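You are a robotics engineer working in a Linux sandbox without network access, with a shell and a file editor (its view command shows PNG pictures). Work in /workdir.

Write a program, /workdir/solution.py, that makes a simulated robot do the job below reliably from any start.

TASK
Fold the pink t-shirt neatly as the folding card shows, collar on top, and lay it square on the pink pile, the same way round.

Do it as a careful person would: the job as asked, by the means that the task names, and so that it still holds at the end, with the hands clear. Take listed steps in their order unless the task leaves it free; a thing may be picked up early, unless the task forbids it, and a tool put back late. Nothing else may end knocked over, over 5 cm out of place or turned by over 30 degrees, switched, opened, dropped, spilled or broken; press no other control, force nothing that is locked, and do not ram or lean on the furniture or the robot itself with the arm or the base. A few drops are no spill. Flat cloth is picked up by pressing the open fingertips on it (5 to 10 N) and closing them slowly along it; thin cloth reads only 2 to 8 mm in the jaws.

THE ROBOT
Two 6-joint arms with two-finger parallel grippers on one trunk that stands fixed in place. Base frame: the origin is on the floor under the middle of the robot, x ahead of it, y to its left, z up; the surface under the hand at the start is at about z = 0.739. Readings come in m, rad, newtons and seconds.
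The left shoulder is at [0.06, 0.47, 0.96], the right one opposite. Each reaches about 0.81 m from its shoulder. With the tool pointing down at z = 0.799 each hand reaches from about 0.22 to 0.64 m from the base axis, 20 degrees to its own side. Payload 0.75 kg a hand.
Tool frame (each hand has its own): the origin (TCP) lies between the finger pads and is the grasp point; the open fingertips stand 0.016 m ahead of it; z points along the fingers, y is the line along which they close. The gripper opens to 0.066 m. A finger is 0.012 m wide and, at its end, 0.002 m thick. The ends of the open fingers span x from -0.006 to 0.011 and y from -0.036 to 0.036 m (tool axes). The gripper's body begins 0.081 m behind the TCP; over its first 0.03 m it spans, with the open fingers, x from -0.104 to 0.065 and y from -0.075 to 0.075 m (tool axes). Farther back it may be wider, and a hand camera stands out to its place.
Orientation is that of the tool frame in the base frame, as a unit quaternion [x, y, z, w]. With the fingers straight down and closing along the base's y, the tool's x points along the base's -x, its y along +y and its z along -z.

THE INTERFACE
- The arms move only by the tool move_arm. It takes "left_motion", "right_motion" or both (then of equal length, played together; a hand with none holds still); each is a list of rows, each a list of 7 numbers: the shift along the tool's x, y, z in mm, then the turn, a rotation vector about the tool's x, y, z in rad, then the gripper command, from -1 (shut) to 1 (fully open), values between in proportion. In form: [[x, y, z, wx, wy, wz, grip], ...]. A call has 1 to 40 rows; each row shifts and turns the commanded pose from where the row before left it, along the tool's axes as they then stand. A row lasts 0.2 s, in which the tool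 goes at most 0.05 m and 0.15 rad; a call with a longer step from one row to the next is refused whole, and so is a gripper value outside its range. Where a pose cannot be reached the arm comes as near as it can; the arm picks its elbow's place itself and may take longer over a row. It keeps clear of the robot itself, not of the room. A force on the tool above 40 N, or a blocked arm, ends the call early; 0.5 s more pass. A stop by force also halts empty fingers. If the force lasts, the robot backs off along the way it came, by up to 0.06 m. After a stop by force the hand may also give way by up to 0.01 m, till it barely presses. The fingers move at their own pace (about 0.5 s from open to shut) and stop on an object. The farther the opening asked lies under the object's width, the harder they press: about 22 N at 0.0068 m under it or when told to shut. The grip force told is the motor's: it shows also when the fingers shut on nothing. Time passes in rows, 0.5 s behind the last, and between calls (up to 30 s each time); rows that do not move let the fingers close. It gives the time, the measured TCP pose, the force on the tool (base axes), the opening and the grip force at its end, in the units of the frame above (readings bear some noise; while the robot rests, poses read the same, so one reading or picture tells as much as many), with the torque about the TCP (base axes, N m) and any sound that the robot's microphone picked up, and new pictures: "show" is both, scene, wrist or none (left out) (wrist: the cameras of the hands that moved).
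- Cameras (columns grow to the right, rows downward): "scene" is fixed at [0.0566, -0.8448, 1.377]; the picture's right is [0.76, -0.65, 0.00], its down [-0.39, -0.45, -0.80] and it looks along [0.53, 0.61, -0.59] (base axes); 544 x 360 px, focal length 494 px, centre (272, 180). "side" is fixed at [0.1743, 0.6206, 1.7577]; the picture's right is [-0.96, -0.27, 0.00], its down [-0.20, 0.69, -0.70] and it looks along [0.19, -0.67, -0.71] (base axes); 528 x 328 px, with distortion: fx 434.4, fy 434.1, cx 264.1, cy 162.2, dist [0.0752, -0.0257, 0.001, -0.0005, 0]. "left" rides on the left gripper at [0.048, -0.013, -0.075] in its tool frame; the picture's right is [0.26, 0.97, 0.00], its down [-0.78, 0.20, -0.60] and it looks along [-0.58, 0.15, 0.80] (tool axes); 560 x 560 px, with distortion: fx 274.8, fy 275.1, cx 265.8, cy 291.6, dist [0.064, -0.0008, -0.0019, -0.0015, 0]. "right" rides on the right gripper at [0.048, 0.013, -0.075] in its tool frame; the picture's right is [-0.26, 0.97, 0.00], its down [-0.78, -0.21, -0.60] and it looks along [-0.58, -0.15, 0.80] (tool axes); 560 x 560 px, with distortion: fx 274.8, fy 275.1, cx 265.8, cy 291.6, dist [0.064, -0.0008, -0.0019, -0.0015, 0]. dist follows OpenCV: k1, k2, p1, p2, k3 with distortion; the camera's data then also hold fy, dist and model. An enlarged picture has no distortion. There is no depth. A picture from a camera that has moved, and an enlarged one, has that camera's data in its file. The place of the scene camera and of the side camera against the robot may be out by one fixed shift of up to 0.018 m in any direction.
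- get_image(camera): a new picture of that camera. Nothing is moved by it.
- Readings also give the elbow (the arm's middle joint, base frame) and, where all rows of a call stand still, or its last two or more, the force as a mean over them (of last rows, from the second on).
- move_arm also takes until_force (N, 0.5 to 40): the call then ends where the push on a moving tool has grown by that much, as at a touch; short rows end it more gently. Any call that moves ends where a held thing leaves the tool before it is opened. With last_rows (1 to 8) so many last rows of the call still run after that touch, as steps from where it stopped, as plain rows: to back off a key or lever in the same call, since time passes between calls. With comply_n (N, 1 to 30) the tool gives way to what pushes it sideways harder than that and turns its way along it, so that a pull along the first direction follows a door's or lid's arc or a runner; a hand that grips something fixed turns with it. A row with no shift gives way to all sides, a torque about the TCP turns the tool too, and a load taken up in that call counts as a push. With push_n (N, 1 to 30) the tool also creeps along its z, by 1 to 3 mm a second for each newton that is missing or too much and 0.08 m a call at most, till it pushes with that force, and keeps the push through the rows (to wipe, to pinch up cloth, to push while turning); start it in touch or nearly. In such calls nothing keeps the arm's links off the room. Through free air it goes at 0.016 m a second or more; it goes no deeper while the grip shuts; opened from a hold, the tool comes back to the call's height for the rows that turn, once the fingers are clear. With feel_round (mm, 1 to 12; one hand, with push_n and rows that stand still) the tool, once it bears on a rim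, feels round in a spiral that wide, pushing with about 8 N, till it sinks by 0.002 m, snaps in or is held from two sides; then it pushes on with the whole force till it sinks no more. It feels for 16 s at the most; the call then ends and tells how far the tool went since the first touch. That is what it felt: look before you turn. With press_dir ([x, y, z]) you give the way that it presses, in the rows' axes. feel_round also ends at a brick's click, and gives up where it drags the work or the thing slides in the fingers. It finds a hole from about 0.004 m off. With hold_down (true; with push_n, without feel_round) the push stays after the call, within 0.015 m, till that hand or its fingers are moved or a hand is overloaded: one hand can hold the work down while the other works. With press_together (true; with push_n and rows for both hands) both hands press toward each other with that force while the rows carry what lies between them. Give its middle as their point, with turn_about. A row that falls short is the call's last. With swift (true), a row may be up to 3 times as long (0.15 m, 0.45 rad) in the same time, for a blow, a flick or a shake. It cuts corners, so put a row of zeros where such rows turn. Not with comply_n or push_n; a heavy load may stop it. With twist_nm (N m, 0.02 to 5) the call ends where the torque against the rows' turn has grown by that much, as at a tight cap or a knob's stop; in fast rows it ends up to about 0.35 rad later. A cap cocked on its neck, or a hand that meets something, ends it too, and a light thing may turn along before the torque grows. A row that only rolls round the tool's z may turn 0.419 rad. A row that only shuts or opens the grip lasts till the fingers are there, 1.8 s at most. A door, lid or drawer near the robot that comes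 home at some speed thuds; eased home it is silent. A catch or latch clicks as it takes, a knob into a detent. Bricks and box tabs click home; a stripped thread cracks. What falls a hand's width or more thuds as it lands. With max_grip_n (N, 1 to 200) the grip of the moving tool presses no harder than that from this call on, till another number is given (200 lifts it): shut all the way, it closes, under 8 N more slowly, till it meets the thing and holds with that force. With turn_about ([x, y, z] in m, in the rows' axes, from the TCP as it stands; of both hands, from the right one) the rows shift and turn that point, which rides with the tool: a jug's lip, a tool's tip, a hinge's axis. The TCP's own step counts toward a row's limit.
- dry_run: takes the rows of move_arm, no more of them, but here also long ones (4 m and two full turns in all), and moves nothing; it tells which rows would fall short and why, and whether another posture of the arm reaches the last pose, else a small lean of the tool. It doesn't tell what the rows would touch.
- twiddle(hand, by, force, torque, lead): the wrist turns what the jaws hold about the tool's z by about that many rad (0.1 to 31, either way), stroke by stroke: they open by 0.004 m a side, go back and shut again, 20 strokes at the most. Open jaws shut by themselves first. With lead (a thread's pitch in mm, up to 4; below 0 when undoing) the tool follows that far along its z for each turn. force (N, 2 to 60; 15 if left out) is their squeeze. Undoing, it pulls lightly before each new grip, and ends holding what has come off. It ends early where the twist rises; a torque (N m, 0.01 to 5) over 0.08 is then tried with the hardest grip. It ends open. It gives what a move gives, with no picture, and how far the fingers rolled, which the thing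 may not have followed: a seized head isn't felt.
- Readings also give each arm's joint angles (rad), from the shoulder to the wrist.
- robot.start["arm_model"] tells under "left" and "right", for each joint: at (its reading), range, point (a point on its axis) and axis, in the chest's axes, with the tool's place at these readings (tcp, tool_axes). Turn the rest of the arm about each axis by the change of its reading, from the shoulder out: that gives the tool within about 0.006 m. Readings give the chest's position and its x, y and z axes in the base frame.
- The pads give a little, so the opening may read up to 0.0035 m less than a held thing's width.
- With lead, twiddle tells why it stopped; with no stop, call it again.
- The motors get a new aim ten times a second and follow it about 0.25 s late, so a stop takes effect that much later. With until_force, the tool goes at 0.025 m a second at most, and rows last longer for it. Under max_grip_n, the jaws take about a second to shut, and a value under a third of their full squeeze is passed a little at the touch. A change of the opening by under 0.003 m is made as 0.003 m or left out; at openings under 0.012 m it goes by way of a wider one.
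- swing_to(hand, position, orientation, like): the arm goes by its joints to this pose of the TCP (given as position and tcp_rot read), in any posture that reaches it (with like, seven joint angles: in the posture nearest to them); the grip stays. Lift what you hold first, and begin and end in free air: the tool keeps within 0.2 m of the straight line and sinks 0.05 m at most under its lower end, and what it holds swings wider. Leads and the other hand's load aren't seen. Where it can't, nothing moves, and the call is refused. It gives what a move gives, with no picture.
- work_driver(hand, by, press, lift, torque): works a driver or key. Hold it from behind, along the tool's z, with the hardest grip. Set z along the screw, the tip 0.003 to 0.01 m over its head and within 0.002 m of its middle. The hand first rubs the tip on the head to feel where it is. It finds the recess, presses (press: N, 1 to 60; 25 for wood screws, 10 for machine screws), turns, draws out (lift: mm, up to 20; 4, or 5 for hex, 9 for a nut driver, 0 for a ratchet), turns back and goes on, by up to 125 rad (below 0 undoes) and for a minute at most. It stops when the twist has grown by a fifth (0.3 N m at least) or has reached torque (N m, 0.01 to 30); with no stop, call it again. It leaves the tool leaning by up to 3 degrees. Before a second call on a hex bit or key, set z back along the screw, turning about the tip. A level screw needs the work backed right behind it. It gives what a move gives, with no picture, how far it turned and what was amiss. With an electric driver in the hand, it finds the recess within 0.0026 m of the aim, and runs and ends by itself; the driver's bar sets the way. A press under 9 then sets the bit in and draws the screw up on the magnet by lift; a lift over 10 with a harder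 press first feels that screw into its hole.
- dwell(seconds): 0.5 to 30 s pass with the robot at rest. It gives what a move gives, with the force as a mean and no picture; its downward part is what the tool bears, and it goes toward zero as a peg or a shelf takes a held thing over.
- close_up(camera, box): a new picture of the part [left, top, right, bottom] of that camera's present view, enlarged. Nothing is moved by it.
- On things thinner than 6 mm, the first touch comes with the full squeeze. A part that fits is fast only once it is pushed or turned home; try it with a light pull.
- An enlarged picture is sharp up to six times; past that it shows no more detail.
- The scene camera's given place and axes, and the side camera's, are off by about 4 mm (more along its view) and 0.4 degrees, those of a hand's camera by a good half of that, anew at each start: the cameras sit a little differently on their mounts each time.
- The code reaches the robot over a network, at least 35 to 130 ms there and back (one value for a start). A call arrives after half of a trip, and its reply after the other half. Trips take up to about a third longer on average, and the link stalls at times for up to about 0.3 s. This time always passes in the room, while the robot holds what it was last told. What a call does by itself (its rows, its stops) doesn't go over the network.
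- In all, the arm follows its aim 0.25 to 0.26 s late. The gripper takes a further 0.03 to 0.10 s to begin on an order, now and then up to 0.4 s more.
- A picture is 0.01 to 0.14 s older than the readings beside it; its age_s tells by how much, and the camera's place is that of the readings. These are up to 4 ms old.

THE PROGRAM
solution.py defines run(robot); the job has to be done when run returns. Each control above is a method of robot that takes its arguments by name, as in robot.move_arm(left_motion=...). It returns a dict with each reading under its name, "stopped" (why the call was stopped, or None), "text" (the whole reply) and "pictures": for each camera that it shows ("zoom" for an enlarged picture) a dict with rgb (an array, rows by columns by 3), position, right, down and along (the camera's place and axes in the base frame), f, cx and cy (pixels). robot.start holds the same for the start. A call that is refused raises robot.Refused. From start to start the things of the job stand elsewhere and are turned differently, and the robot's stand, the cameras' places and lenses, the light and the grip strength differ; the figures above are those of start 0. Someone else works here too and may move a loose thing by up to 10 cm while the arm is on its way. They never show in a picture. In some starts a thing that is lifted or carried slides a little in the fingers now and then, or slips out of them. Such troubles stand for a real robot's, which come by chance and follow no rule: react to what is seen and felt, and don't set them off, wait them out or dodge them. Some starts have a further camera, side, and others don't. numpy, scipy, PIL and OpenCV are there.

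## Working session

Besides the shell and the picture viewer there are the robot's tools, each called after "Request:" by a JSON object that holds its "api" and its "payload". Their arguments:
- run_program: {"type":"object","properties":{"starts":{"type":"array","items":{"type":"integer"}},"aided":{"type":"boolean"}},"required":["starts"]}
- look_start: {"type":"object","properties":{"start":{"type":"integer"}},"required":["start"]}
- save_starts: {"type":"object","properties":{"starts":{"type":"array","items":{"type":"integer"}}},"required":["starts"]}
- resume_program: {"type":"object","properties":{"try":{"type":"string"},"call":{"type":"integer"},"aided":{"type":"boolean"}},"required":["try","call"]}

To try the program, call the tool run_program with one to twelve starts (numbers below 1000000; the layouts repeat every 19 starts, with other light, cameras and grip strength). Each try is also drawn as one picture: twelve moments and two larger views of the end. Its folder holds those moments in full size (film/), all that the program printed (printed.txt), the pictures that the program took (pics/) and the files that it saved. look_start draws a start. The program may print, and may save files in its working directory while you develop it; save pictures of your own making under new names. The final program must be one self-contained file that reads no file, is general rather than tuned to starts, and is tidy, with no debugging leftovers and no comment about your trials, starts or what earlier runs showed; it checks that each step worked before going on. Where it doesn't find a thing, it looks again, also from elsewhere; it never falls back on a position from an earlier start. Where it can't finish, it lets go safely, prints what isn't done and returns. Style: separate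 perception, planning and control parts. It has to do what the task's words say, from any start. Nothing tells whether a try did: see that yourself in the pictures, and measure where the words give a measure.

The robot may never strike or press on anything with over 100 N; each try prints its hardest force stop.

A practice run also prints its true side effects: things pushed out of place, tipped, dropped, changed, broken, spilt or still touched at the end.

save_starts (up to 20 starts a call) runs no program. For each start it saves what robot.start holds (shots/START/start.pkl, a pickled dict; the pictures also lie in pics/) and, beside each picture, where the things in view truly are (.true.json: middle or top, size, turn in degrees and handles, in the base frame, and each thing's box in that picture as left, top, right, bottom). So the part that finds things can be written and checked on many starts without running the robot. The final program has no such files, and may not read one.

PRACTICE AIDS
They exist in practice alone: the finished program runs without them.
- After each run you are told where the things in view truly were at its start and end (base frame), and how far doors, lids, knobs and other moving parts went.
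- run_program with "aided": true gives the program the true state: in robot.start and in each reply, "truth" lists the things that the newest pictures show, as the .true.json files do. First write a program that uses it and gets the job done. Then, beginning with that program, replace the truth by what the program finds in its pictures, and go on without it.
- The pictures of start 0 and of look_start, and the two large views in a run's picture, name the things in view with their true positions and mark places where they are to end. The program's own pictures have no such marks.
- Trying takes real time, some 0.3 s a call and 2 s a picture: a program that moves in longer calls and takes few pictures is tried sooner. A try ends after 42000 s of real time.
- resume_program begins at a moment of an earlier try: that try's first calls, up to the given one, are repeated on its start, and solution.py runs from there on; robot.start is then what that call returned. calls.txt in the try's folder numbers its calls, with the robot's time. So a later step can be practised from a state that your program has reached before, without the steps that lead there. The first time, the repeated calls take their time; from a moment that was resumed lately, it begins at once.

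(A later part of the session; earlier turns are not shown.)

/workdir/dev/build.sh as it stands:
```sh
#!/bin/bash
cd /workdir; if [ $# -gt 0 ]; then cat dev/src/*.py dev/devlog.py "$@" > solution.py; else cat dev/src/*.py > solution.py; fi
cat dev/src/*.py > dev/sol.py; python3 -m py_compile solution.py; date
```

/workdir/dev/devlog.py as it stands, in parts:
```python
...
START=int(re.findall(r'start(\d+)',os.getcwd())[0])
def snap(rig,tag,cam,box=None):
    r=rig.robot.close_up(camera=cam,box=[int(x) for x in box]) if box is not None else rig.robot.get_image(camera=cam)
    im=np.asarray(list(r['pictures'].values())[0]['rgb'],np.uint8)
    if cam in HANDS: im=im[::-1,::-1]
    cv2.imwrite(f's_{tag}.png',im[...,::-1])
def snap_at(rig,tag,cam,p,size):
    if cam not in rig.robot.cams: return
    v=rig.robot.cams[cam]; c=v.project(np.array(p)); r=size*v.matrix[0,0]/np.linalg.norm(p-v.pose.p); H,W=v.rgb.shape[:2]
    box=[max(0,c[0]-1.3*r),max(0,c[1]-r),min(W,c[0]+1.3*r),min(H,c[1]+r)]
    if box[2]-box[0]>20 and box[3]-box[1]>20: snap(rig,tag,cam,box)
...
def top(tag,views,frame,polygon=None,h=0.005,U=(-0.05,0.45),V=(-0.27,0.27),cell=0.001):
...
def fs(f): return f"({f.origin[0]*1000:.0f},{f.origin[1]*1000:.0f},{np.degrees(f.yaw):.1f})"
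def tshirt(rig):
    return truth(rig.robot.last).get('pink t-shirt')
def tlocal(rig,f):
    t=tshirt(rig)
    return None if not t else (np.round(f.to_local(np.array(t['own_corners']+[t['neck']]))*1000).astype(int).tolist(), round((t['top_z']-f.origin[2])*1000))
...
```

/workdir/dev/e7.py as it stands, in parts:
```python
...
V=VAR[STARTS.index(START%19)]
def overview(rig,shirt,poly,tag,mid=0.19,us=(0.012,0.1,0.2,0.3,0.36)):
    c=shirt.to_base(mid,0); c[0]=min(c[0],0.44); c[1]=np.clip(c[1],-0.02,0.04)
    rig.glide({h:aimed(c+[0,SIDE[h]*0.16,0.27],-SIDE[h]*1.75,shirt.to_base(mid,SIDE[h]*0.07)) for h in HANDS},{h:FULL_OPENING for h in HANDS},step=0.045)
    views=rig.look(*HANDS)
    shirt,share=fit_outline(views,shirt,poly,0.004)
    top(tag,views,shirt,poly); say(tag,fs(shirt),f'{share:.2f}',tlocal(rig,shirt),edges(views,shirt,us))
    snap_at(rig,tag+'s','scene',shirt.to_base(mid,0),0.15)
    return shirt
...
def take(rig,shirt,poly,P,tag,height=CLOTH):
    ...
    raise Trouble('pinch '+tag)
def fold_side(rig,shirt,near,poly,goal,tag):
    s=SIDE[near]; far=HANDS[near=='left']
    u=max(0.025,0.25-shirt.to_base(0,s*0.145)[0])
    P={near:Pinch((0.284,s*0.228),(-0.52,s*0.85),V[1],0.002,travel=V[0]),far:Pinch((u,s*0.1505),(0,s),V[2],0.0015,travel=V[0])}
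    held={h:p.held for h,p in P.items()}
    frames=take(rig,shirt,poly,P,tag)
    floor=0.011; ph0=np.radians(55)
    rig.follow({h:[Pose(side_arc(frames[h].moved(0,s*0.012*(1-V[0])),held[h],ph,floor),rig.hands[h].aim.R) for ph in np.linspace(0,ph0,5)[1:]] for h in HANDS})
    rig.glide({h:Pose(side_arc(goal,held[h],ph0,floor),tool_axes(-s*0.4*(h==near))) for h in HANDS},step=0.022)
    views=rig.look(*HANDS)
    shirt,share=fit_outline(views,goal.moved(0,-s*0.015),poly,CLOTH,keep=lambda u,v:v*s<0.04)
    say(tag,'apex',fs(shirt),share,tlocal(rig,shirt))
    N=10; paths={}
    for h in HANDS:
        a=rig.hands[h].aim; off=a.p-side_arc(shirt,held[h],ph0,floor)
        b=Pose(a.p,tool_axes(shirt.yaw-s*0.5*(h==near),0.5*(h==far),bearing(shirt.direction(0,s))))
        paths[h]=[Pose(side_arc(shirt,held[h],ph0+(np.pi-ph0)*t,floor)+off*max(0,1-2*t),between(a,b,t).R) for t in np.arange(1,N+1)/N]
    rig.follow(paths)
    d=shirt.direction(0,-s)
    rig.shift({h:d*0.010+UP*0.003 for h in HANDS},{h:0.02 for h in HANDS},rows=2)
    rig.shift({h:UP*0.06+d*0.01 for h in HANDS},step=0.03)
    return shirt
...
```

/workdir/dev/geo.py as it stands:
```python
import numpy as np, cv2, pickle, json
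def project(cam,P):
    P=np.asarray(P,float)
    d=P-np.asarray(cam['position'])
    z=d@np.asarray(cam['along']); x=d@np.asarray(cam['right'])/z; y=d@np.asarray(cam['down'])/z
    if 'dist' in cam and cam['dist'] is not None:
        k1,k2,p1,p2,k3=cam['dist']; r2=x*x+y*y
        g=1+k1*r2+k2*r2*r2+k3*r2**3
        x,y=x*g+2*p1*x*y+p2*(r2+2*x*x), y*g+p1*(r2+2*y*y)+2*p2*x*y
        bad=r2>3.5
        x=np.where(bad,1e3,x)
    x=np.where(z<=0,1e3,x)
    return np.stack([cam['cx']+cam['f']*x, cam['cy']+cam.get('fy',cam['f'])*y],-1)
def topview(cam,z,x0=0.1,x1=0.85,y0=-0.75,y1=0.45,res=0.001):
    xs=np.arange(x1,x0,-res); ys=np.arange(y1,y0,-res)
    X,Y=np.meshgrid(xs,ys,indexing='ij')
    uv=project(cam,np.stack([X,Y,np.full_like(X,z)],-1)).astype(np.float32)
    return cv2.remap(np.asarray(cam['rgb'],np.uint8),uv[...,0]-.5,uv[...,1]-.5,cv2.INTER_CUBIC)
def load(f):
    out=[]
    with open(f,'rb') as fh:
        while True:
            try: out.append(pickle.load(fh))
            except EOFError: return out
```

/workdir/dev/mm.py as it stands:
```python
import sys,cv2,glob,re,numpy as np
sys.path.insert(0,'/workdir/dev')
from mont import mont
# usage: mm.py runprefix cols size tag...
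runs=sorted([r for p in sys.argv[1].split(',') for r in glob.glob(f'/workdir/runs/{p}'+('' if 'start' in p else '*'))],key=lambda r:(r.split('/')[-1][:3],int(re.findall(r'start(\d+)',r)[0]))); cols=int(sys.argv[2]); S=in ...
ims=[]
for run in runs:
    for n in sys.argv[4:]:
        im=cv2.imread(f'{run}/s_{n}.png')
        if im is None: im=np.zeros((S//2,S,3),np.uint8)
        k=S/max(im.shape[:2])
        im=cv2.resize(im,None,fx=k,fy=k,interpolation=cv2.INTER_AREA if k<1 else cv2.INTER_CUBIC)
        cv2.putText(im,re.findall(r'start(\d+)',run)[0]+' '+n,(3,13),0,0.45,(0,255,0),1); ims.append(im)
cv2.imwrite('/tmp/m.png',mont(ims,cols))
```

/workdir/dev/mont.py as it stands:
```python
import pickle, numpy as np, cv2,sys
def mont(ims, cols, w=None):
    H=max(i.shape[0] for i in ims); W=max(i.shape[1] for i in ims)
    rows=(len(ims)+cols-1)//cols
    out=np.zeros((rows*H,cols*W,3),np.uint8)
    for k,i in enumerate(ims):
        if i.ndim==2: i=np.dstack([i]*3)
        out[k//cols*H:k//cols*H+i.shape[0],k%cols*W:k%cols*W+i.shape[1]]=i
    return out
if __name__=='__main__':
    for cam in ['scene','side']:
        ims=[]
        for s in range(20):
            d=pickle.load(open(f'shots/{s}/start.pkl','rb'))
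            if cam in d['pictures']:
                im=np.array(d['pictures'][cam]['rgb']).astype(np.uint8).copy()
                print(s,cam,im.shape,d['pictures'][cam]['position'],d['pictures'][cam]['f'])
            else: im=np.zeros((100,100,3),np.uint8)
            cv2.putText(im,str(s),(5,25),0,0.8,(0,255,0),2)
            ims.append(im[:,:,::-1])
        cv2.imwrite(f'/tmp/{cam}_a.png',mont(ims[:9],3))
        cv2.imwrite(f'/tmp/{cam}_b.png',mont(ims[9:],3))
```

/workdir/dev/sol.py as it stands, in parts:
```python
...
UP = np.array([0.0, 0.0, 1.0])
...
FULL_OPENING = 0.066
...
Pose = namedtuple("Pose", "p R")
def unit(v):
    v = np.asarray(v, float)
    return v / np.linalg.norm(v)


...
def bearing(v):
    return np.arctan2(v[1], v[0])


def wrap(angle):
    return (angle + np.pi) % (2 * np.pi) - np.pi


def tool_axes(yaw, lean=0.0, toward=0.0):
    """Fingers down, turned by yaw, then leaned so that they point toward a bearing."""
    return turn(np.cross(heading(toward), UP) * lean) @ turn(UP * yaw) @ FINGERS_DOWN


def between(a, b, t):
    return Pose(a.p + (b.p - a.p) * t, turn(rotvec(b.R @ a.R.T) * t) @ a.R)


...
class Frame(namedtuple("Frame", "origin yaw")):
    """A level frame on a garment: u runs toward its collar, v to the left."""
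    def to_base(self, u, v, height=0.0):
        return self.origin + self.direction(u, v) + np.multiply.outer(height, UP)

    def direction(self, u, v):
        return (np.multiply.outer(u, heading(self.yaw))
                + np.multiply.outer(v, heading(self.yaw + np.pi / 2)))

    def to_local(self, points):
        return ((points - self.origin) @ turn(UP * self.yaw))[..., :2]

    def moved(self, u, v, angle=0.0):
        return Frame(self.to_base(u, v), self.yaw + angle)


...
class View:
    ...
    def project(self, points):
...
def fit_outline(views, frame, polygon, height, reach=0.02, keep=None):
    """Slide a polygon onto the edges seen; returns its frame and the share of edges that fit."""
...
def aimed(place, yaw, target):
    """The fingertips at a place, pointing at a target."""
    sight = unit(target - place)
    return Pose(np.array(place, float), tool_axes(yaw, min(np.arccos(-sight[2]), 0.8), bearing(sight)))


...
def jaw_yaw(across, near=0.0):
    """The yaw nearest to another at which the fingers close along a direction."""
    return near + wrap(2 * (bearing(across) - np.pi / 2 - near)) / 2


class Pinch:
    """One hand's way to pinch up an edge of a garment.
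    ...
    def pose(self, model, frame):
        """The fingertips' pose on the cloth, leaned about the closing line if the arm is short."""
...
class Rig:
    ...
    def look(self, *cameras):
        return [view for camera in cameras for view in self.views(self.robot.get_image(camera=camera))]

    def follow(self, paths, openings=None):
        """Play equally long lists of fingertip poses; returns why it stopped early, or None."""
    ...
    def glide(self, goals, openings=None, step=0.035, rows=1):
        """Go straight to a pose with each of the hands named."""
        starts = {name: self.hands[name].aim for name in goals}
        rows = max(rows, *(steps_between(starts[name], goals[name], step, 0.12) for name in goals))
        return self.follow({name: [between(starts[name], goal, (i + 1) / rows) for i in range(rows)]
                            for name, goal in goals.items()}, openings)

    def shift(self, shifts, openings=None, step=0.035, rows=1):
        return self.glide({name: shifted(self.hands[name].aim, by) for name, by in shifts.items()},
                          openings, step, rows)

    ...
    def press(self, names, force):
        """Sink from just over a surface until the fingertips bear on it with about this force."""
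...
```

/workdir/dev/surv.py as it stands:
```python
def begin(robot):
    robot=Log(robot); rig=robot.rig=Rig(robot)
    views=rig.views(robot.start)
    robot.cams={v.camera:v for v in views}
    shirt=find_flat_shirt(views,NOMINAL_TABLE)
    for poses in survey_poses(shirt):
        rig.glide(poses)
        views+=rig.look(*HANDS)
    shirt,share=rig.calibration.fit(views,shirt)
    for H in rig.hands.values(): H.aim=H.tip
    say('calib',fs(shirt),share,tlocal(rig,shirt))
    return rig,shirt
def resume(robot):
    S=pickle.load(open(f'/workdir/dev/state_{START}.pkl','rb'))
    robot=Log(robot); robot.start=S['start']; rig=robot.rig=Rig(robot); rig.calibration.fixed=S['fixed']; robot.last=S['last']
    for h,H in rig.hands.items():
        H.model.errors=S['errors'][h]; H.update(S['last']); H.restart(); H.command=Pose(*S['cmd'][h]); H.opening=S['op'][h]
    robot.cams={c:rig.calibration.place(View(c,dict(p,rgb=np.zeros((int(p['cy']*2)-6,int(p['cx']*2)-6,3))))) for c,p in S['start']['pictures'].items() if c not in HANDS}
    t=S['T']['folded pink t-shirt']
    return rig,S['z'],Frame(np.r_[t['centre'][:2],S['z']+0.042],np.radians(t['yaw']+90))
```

View /tmp/m.png

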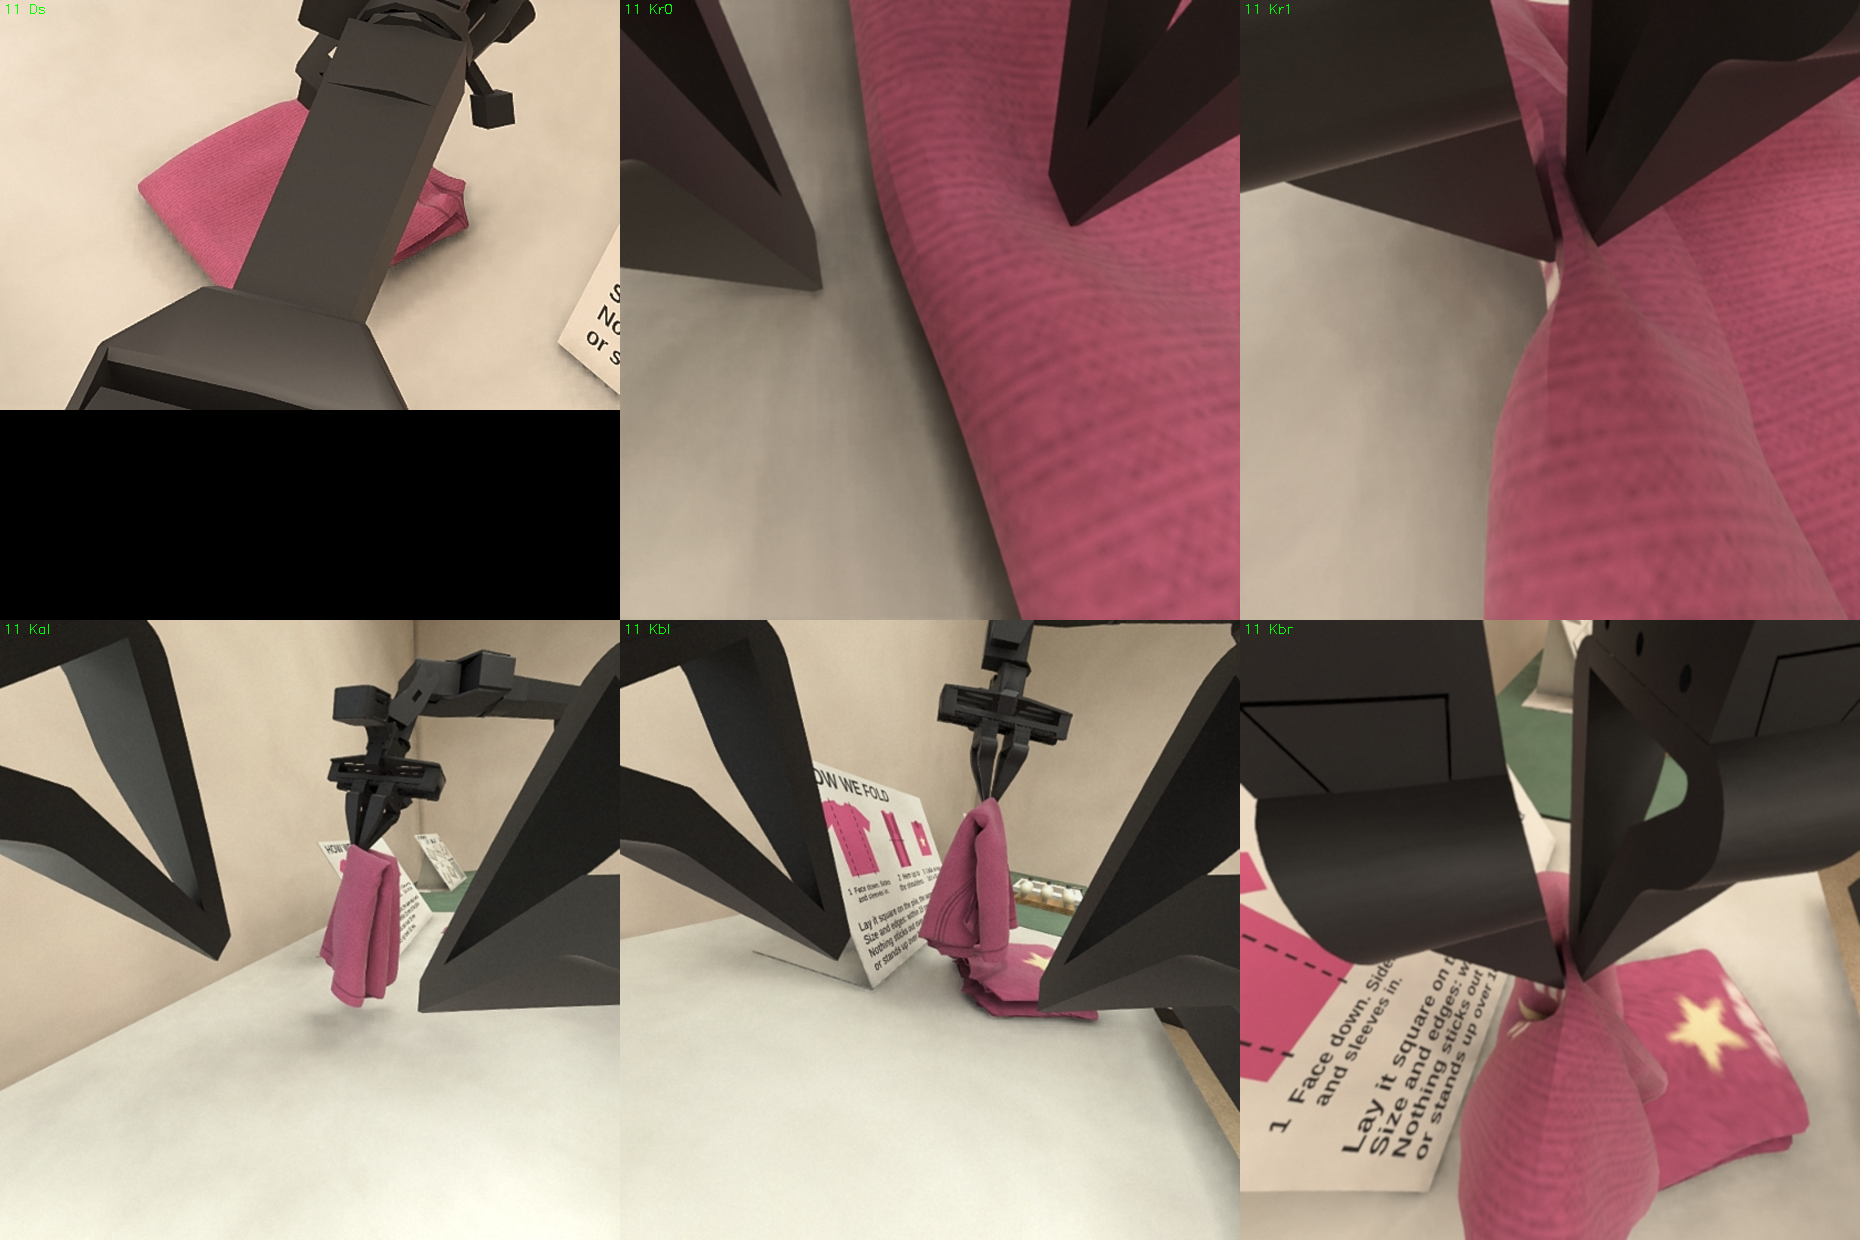

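```bash
cd /workdir && python3 dev/state.py 008_start0 106 && python3 dev/state.py 008_start6 118 && python3 - <<'E'
s=open('dev/e7.py').read()
a=s.index('def overview'); b=s.index('def fold_side')
open('dev/common8.py','w').write(s[a:b])
E
cat > dev/e8.py <<'E'
PACK={11:(0.185,0.017,-1.4),8:(0.168,0.037,-2.9),0:(0.191,0.063,-5.7),6:(0.205,0.068,-10.1)}
RECT=np.array([(-.097,.085),(.093,.085),(.093,-.085),(-.097,-.085)])
def finish(rig,pile,tag='E'):
    rig.glide({'right':aimed(pile.to_base(0.05,0,0.24),pile.yaw+0.26,pile.to_base(-0.03,0))},{'right':FULL_OPENING},step=0.045)
    views=rig.look('right'); f=pile.moved(-0.2,0)
    top(tag,views,f,np.array([(.1005,.09),(.2995,.09),(.2995,-.09),(.1005,-.09)]),0.012,(0.04,0.36),(-0.16,0.16),0.0007)
    snap_at(rig,tag+'s','scene',pile.to_base(0,0),0.12); t=tshirt(rig)
    if t: print(tag,np.round(pile.to_local(np.array(t['corners']))*1000).tolist(),tlocal(rig,pile))
def shots(rig,tag,p,size=0.16):
    snap_at(rig,tag,'scene',p,size)
    v=rig.robot.cams.get('L')
    if v is not None:
        c=v.project(np.array(p)); r=size*v.matrix[0,0]/np.linalg.norm(p-v.pose.p)
        snap(rig,tag+'l','left',np.clip([c[0]-1.3*r,c[1]-r,c[0]+1.3*r,c[1]+r],0,560))
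def watch(rig,pile,y=0.05):
    rig.glide({'left':aimed(np.array([0.36,y,0.93]),-1.4,pile.origin+[0,0.1,0])},{'left':FULL_OPENING},step=0.045)
    rig.robot.cams['L']=rig.look('left')[0]
def corner(rig,pk,pile,s=1,bite=0.035,thick=0.010,power=1.6,over=0.02,tilt=0.0):
    H=rig.hands['right']
    rig.glide({'left':aimed(np.array([0.36,0.34,0.95]),-1.3,pk.to_base(0,0.15))},step=0.045)
    out=unit((-0.097,s*0.085))
    P=Pinch((-0.092,s*0.080),out,bite,thick,yaw=s*0.9)
    pk=take(rig,pk,RECT,{'right':P},'K',0.008)['right']
    L=0.252-bite; y0=jaw_yaw(pk.direction(*out),P.yaw)
    ts=np.arange(1,15)/14*np.pi/2
    rig.follow({'right':[Pose(pk.to_base(*(P.held-out*0.8*L*(1-np.cos(t))),0.012+L*np.sin(t)),tool_axes(y0)) for t in ts]})
    rig.shift({'right':UP*0.06},step=0.02)
    snap_at(rig,'Ka','scene',H.aim.p-UP*0.1,0.15); snap(rig,'Kal','left')
    d=pile.direction(out[0],-out[1]); y1=jaw_yaw(d,pile.yaw-s*0.9); end=pile.to_base(P.held[0],-P.held[1])
    a=Pose(end-d*(L+over)+UP*(L+0.03),tool_axes(y1))
    rig.glide({'right':Pose((H.aim.p+a.p)/2,tool_axes((y0+y1)/2))},step=0.025)
    rig.glide({'right':a},step=0.025); watch(rig,pile)
    shots(rig,'Kb',H.aim.p-UP*0.13,0.17)
    path=[Pose(end-d*(L+over)*(1-np.sin(t)**(2/power))+UP*(0.012+(L-0.012)*abs(np.cos(t))**(2/power)),tool_axes(y1,tilt*t/1.57,bearing(-d))) for t in ts]
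    rig.follow({'right':path[:7]}); shots(rig,'Kc',pile.to_base(0,0,0.06))
    rig.follow({'right':path[7:]}); shots(rig,'Kd',pile.to_base(0,0,0.02),0.13)
    rig.shift({'right':d*0.014+UP*0.003},{'right':0.035},rows=3)
    rig.shift({'right':UP*0.08+d*0.02},step=0.02)
    finish(rig,pile)
def push(rig,pk,goal,tag='P'):
    H=rig.hands['right']; a=wrap(goal.yaw-pk.yaw); y=0.6-a/2
    rig.glide({'right':Pose(pk.origin+UP*0.06,tool_axes(y))},{'right':0.064},step=0.045)
    rig.glide({'right':Pose(pk.origin+UP*0.012,tool_axes(y))},step=0.015); rig.press(['right'],6)
    rig.glide({'right':Pose(np.r_[goal.origin[:2],H.aim.p[2]],tool_axes(y+a))},step=0.015)
    rig.shift({'right':UP*0.06})
    rig.glide({'right':aimed(goal.to_base(0.05,0,0.24),goal.yaw+0.26,goal.to_base(-0.03,0))},{'right':FULL_OPENING},step=0.045)
    views=rig.look('right'); pk,share=fit_outline(views,goal,RECT,0.008)
    print(tag,fs(goal),fs(pk),share); top(tag,views,pk,RECT,0.008,(-.16,.16),(-.16,.16),0.0007)
    return pk
def page(rig,pk,pile,gap=0.03,bite=0.035,thick=0.010,high=0.11,u=0.01,tilt=0.5):
    H=rig.hands['right']
    rig.glide({'left':aimed(np.array([0.36,0.34,0.95]),-1.3,pk.to_base(0,0.15))},step=0.045)
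    g=pile.moved(0,0.175+gap); g=Frame(np.r_[max(g.origin[0],0.32),g.origin[1],pk.origin[2]],g.yaw)
    g=Frame(g.origin,bearing(g.origin-pile.origin)-np.pi/2)
    pk=push(rig,pk,g); watch(rig,pile,0.2)
    P=Pinch((u,0.085),(0,1),bite,thick,yaw=0)
    pk=take(rig,pk,RECT,{'right':P},'K',0.008)['right']
    a=Pose(pk.to_base(*P.held,0.03),tool_axes(pk.yaw)); b=Pose(pile.to_base(u,-P.held[1],0.018),tool_axes(pile.yaw,tilt,pile.yaw+np.pi/2))
    rig.glide({'right':a},step=0.015)
    path=[]
    for t in np.arange(1,19)/18:
        p=between(a,b,t); p.p[2]=np.interp(t,[0,0.35,0.8,1],[a.p[2],pk.origin[2]+high,pk.origin[2]+high,b.p[2]]); path.append(p)
    for i,n in enumerate('abc'):
        rig.follow({'right':path[[0,6,10][i]:[6,10,14][i]]}); shots(rig,'K'+n,H.aim.p-UP*0.05,0.14)
    rig.follow({'right':path[14:]}); shots(rig,'Kd',pile.to_base(0,0,0.02),0.13)
    d=pile.direction(0,-1)
    rig.shift({'right':d*0.014+UP*0.003},{'right':0.03},rows=3)
    rig.shift({'right':UP*0.06+d*0.04},step=0.02)
    finish(rig,pile)
def run(robot):
    q=open('/workdir/dev/queue.txt').read().strip().split('\n'); n=int(os.getcwd().split('/')[-1][:3])
    cmd=dict(l.split(' ',1) for l in q)[str(n)]; print(cmd)
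    rig,z,pile=resume(robot); x,y,a=PACK[START]; pk=Frame(np.array([x,y,z]),np.radians(a)).moved(0.288,0)
    eval(cmd)
E
cat > dev/queue.txt <<'E'
9 corner(rig,pk,pile)
10 page(rig,pk,pile)
E
dev/build.sh dev/surv.py dev/common8.py dev/e8.py
```

```text
Frame(origin=array([0.27411002, 0.11910438, 0.73879624]), yaw=np.float64(-0.24289502421233766)) 0.9453216374269006
{'left': array([ 0.0031633 , -0.00125641,  0.00735404]), 'right': array([ 0.00372896,  0.00170999, -0.00109362])}
Frame(origin=array([0.20494992, 0.0398186 , 0.74535526]), yaw=np.float64(0.1148240825080293)) 0.9539040451552211
{'left': array([0.0021435 , 0.00015376, 0.01075275]), 'right': array([0.00375117, 0.00118689, 0.00037678])}
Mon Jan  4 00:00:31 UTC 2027
```

Request:
{"api": "resume_program", "payload": {"try": "008_start11", "call": 106, "aided": true}}

```text
start 11: the program ran to its end; ended at 146 s after 28 calls; force stops 0; side effects: none; picture: runs/009_start11/film.png
truly, at the start (base frame, m): pink t-shirt middle [0.418, 0.121, 0.744], its own corners (two of the hem, then the upper outer ends) [[0.237, -0.058, 0.743], [0.194, 0.24, 0.744], [0.485, 0.363, 0.744], [0.551, -0.093, 0.744]], the middle of its top edge [0.597, 0.146, 0.743], 100% lying open; folded pink t-shirt middle [0.374, -0.339, 0.772], turned -59.0 degrees; folded pink t-shirt middle [0.374, -0.332, 0.751], turned -61.0 degrees
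truly, at the end (base frame, m): pink t-shirt middle [0.345, -0.312, 0.791], its own corners (two of the hem, then the upper outer ends) [[0.378, -0.207, 0.756], [0.415, -0.312, 0.784], [0.329, -0.265, 0.794], [0.313, -0.191, 0.742]], the middle of its top edge [0.407, -0.245, 0.788], 28% lying open; folded pink t-shirt middle [0.374, -0.339, 0.772], turned -59.0 degrees; folded pink t-shirt middle [0.374, -0.332, 0.751], turned -61.0 degrees; folding card middle [0.649, -0.389, 0.874], turned -86.0 degrees
corner(rig,pk,pile)
K [0.0065] E [[-8.0, 190.0], [-94.0, -31.0], [46.0, -34.0], [82.0, 102.0]] ([[71, 111], [49, 2], [0, 87], [24, 158], [77, 64]], 40)
```

Request:
{"api": "resume_program", "payload": {"try": "008_start11", "call": 106, "aided": true}}

```text
start 11: the program ran to its end; ended at 156 s after 37 calls; force stops 0; side effects: none; picture: runs/010_start11/film.png
truly, at the start (base frame, m): pink t-shirt middle [0.418, 0.121, 0.744], its own corners (two of the hem, then the upper outer ends) [[0.237, -0.058, 0.743], [0.194, 0.24, 0.744], [0.485, 0.363, 0.744], [0.551, -0.093, 0.744]], the middle of its top edge [0.597, 0.146, 0.743], 100% lying open; folded pink t-shirt middle [0.374, -0.339, 0.772], turned -59.0 degrees; folded pink t-shirt middle [0.374, -0.332, 0.751], turned -61.0 degrees
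truly, at the end (base frame, m): pink t-shirt middle [0.373, -0.314, 0.793], its own corners (two of the hem, then the upper outer ends) [[0.44, -0.249, 0.79], [0.474, -0.313, 0.789], [0.386, -0.255, 0.795], [0.418, -0.339, 0.795]], the middle of its top edge [0.459, -0.267, 0.789], 28% lying open; folded pink t-shirt middle [0.374, -0.339, 0.772], turned -59.0 degrees; folded pink t-shirt middle [0.374, -0.332, 0.751], turned -61.0 degrees; folding card middle [0.649, -0.389, 0.874], turned -86.0 degrees
page(rig,pk,pile)
P (320,-163,17.1) (319,-156,14.7) 0.8689320388349514
K [0.0079] E [[-66.0, 104.0], [-68.0, -45.0], [82.0, -82.0], [109.0, 93.0]] ([[103, 43], [99, -29], [54, 66], [38, -23], [110, 18]], 49)
```

```bash
cd /workdir && ls -d runs/009* runs/01* && python3 dev/mm.py 009,010 5 390 Ka Kb Kc Kd Es Kal Kbl Kcl Kdl E
```

```text
runs/009_start11
runs/010_start11
```

View /tmp/m.png

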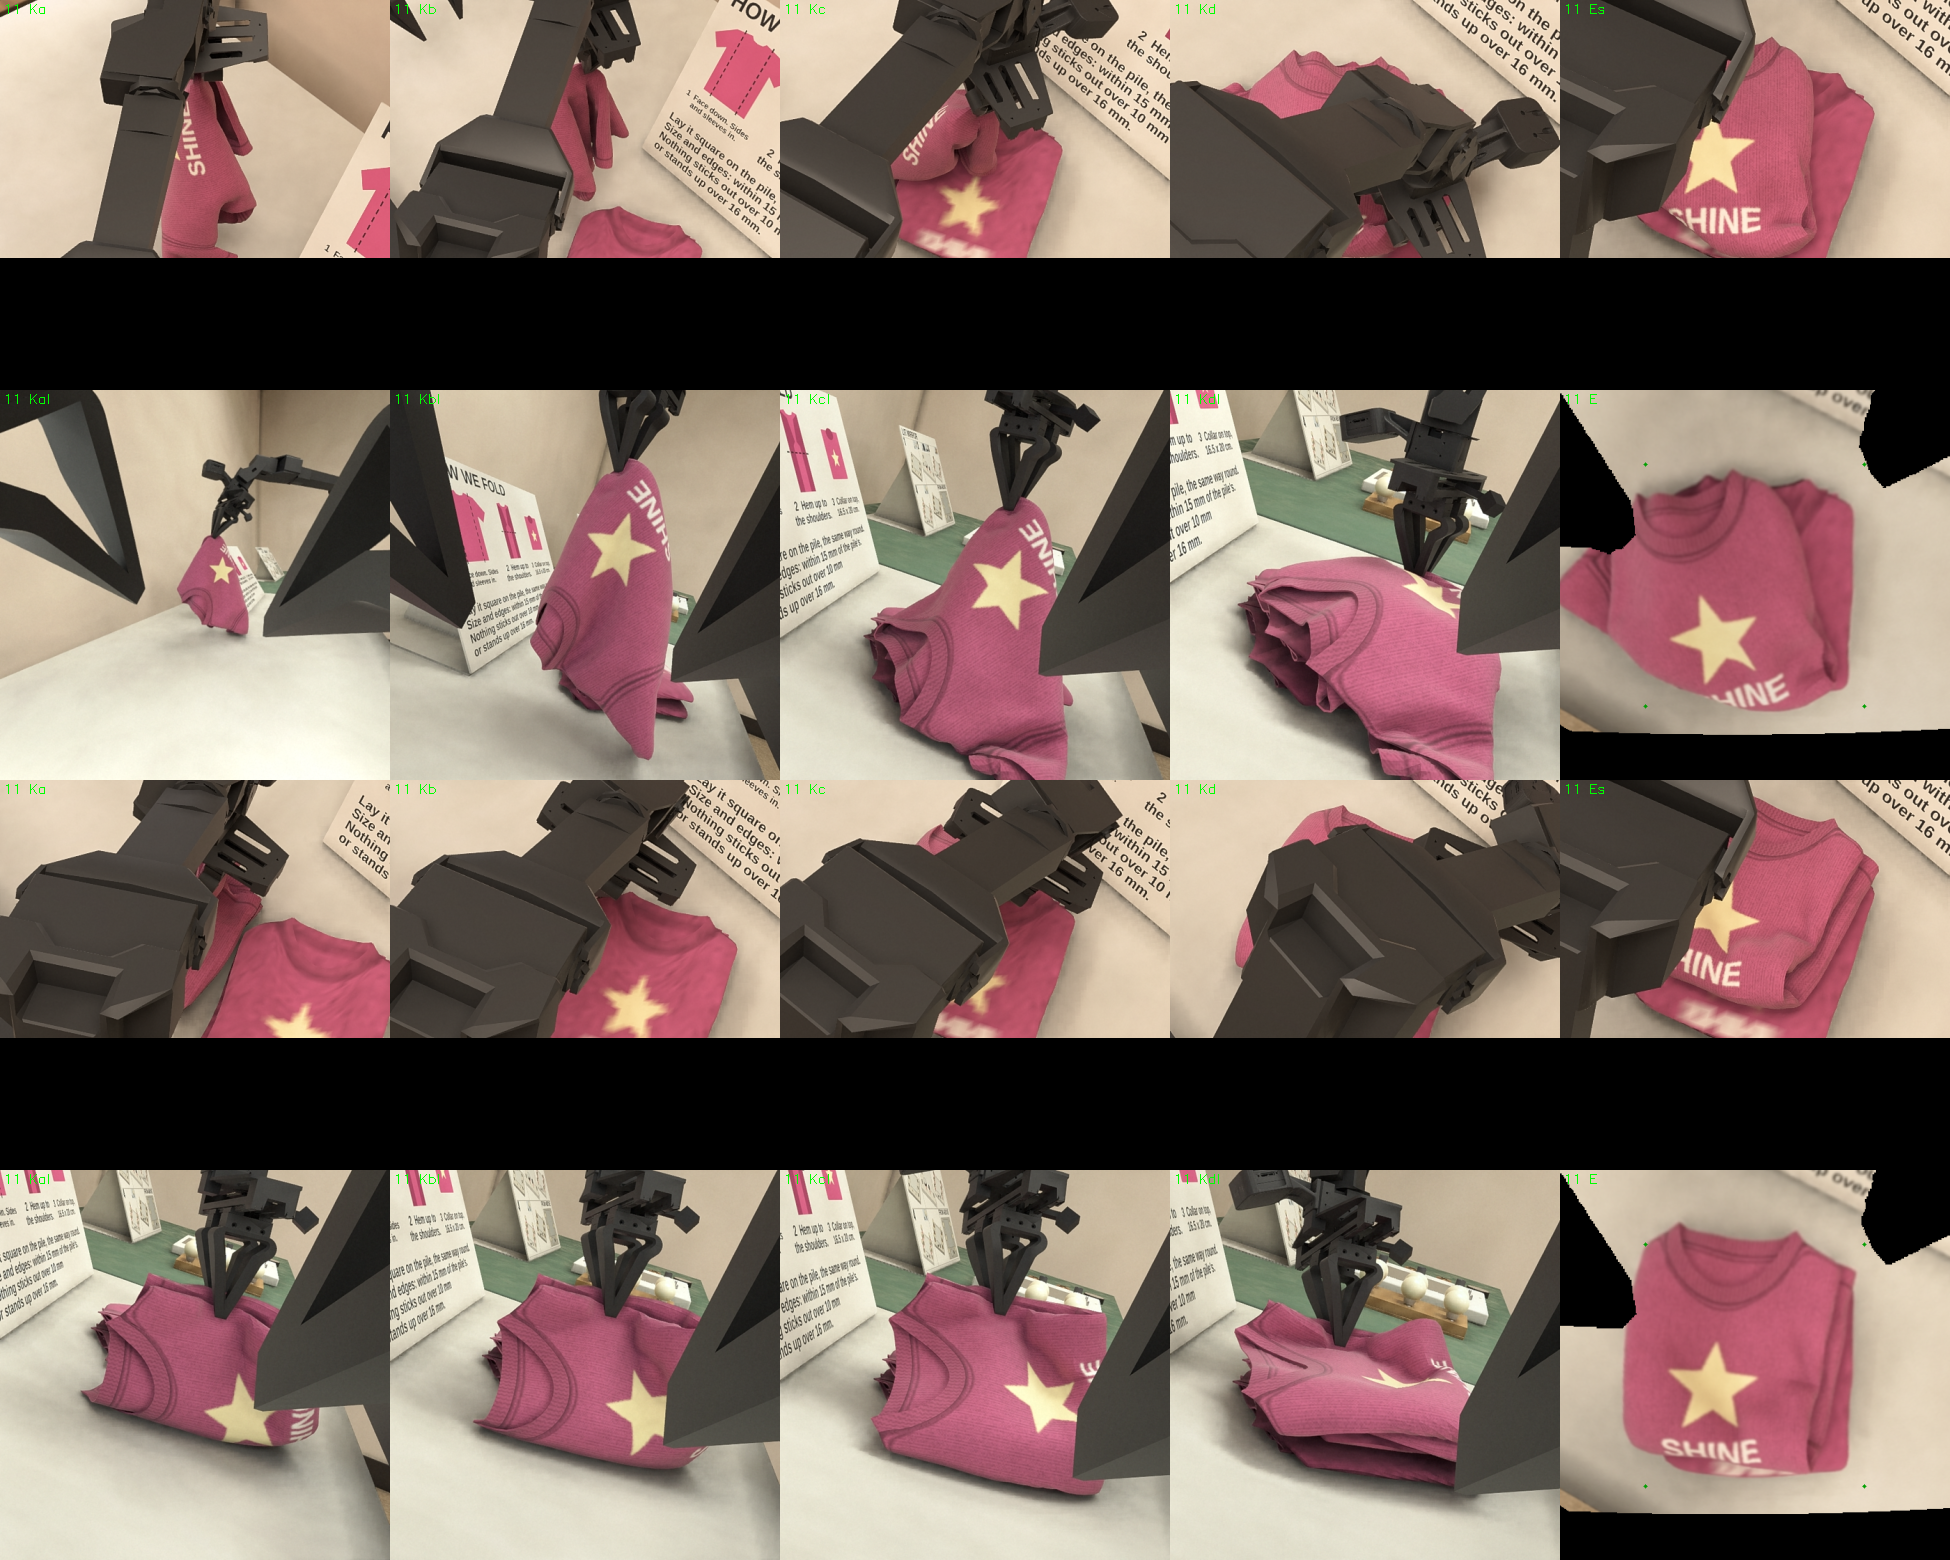

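```bash
cd /workdir && ls -l --time-style=full-iso runs/009_start11/{solution.py,s_Kr0.png,s_E.png,film.png} runs/010_start11/{solution.py,s_P.png,s_E.png,film.png} | awk '{print $7,$9}'; cat runs/010_start11/dev.txt | grep -v "clos\|get_"; python3 - <<'E'
import json,glob,numpy as np,cv2
tiles=[]
for s in range(19):
    T={}
    for f in glob.glob(f'/workdir/shots/{s}/**/*.true.json',recursive=True):
        d=json.load(open(f)); d=d if isinstance(d,list) else d.get('things',d)
        for t in sorted(d,key=lambda t:t['centre'][2]): T[t['name']]=t
    p=T.get('folded pink t-shirt'); c=T.get('folding card'); sh=T['pink t-shirt']
    im=np.full((300,380,3),255,np.uint8); px=lambda q:(int((0.45-q[1])*300),int((1.0-q[0])*300))
    def rect(c,a,l,w,col):
        R=np.array([[np.cos(a),-np.sin(a)],[np.sin(a),np.cos(a)]]); P=[c[:2]+R@[x*l/2,y*w/2] for x,y in ((1,1),(1,-1),(-1,-1),(-1,1))]
        cv2.polylines(im,[np.array([px(q) for q in P])],True,col,1); return P
    o=np.array(sh['own_corners']); cv2.polylines(im,[np.array([px(q) for q in [o[0],o[1],o[2],sh['neck'],o[3]]])],True,(200,0,200),1)
    if p:
        a=np.radians(p['yaw']+90); pc=np.array(p['centre']); rect(pc,a,.2,.18,(0,0,255)); g=pc[:2]+0.205*np.array([-np.sin(a),np.cos(a)]); P=rect(g,a,.2,.17,(0,160,0))
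        e=pc[:2]+0.29*np.array([-np.sin(a),np.cos(a)])
        print(s,'pile',pc[:2],round(np.degrees(a)),'minx %.2f'%min(q[0] for q in P),'pileminx %.2f'%min(q[0] for q in rect(pc,a,.2,.18,(0,0,255))),'hem %.2f'%o[:2,0].min(),'grip',e.round(2),'r %.2f'%np.hypot(e[0]-.06,e[1]+.47),'card',c and (c['centre'][:2],c['yaw']))
    if c: rect(np.array(c['centre']),np.radians(c['yaw']+90),.193,.42,(0,0,0))
    cv2.circle(im,px((0.06,-0.47)),int(.585*300),(200,200,200)); cv2.line(im,px((.235,1)),px((.235,-1)),(200,200,200)); cv2.putText(im,str(s),(5,15),0,.5,(0,0,0)); tiles.append(im)
tiles.append(tiles[0]*0)
cv2.imwrite('/tmp/l.png',np.vstack([np.hstack(tiles[i:i+5]) for i in range(0,20,5)]))
E
python3 dev/mm.py 010 3 450 P Kr0 E
```

```text
00:00:00.000000000 runs/009_start11/film.png
00:11:41.970577183 runs/009_start11/s_E.png
00:07:55.001756837 runs/009_start11/s_Kr0.png
00:00:52.427903090 runs/009_start11/solution.py
00:00:00.000000000 runs/010_start11/film.png
00:17:56.619852163 runs/010_start11/s_E.png
00:13:17.334691806 runs/010_start11/s_P.png
00:12:03.206150806 runs/010_start11/solution.py
[1] move 1s t=116.8 | l [358 340 951] e[-1.7 -0.4  0.9] F[ 4 -1  0] o64.1 
[2] move 2s t=119.7 | r [475   9 803] e[ 2.  -0.9 -0.6] F[-3 -3  2] o64.1 
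[3] move 6s t=121.1 | r [477  10 759] e[3.6 0.5 3.4] F[0 1 4] o64.1 
[4] move 7s t=121.8 | r [477  11 758] e[3.7 1.  4.6] F[2 1 4] o64.1 
[5] move 7s t=122.6 | r [477  11 756] e[3.8 0.9 4.5] F[ -8 -10   7] o64.1 
[6] move 39s t=126.4 | r [ 324 -161  753] e[3.6 1.9 1.4] F[4 4 0] o64.1 
[7] move 9s t=127.3 | r [ 322 -163  809] e[ 1.6  0.3 -2.7] F[-1  0 -3] o64.1 
[8] move 2s t=128.7 | r [ 367 -149  980] e[-0.7 -0.1 -3.1] F[-5 -6 -2] o64.1 
[10] move 1s t=130.4 | l [360 202 928] e[ 0.4  1.5 -2.5] F[-6  2  1] o64.1 
[12] move 1s t=132.1 | r [310 -84 793] e[ 0.2 -0.6 -0.5] F[0 0 2] o64.1 
K right local [-2. -0.  0.] 1.00 (318,-156,15.2)
[14] move 2s t=133.2 | r [311 -84 769] e[ 2.4 -0.6 -0.9] F[2 2 2] o44.3 
[15] move 8s t=134.2 | r [311 -85 749] e[ 3.2 -1.1  0.2] F[ 0 -1  4] o44.3 
[16] move 9s t=134.9 | r [311 -85 748] e[ 3.  -1.   1.5] F[ 0 -2  6] o44.3 
[17] move 9s t=135.7 | r [311 -85 748] e[ 3.  -1.   2.5] F[-3 -6  9] o43.9 
[19] move 120s t=143.9 | r [312 -85 748] e[ 4.2 -1.5  7.7] F[-1 -5 17] o7.9 
[20] move 14s t=145.1 | r [ 313 -105  769] e[-1.6  0.2 -3.9] F[ 4  7 -2] o6.5 
[21] move 20s t=146.8 | r [ 343 -195  846] e[-2.6  1.2 -3.5] F[ 5  4 -3] o6.5 
[24] move 19s t=148.3 | r [ 364 -254  850] e[-2.7  1.9 -3. ] F[ 5  3 -3] o6.5 
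[27] move 19s t=149.8 | r [ 384 -313  852] e[-2.9  3.5 -1.5] F[-6 -1  1] o6.5 
[30] move 20s t=151.3 | r [ 407 -370  801] e[-1.4  6.2 -2.1] F[-5  1  2] o6.8 
[33] move 12s t=152.6 | r [ 413 -383  803] e[-2.6  6.2 -3.2] F[-6  1  2] o29.5 
[34] move 11s t=154.0 | r [ 434 -419  860] e[-2.3  3.5 -6.8] F[ 0  0 -4] o29.5 
[35] move 1s t=155.8 | r [ 418 -314 1023] e[ 1.3 -1.2 -2.5] F[-7 -3 -3] o65.9 
0 pile [ 0.414 -0.42 ] -17 minx 0.35 pileminx 0.29 hem 0.25 grip [ 0.5  -0.14] r 0.55 card None
1 pile [ 0.5   -0.379] -19 minx 0.44 pileminx 0.38 hem 0.21 grip [ 0.59 -0.1 ] r 0.65 card None
2 pile [ 0.327 -0.517] 3 minx 0.21 pileminx 0.22 hem 0.24 grip [ 0.31 -0.23] r 0.35 card None
3 pile [ 0.379 -0.537] 7 minx 0.24 pileminx 0.27 hem 0.20 grip [ 0.34 -0.25] r 0.36 card ([0.686, -0.485], -86.0)
4 pile [ 0.405 -0.519] -21 minx 0.35 pileminx 0.28 hem 0.25 grip [ 0.51 -0.25] r 0.50 card None
5 pile [ 0.406 -0.392] -25 minx 0.37 pileminx 0.28 hem 0.20 grip [ 0.53 -0.13] r 0.58 card ([0.724, -0.333], -100.0)
6 pile [ 0.38  -0.455] -9 minx 0.30 pileminx 0.27 hem 0.19 grip [ 0.43 -0.17] r 0.47 card ([0.636, -0.406], -87.0)
7 pile [ 0.403 -0.452] 22 minx 0.20 pileminx 0.28 hem 0.22 grip [ 0.29 -0.18] r 0.37 card None
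8 pile [ 0.409 -0.335] -8 minx 0.33 pileminx 0.30 hem 0.26 grip [ 0.45 -0.05] r 0.57 card None
9 pile [ 0.409 -0.4  ] 3 minx 0.29 pileminx 0.30 hem 0.21 grip [ 0.39 -0.11] r 0.49 card ([0.701, -0.404], -87.0)
10 pile [ 0.379 -0.407] 3 minx 0.26 pileminx 0.27 hem 0.20 grip [ 0.36 -0.12] r 0.47 card None
11 pile [ 0.374 -0.339] 31 minx 0.14 pileminx 0.24 hem 0.19 grip [ 0.22 -0.09] r 0.41 card None
12 pile [ 0.405 -0.286] 1 minx 0.30 pileminx 0.30 hem 0.24 grip [0.4 0. ] r 0.58 card None
13 pile [ 0.34  -0.482] -19 minx 0.28 pileminx 0.22 hem 0.18 grip [ 0.43 -0.21] r 0.46 card None
14 pile [ 0.388 -0.437] 16 minx 0.21 pileminx 0.27 hem 0.22 grip [ 0.31 -0.16] r 0.40 card None
15 pile [ 0.409 -0.549] -33 minx 0.39 pileminx 0.28 hem 0.20 grip [ 0.57 -0.31] r 0.53 card None
16 pile [ 0.453 -0.518] 25 minx 0.24 pileminx 0.32 hem 0.26 grip [ 0.33 -0.26] r 0.35 card None
17 pile [ 0.413 -0.388] -19 minx 0.36 pileminx 0.29 hem 0.30 grip [ 0.51 -0.11] r 0.57 card None
18 pile [ 0.416 -0.388] 29 minx 0.19 pileminx 0.28 hem 0.19 grip [ 0.28 -0.13] r 0.40 card None
```

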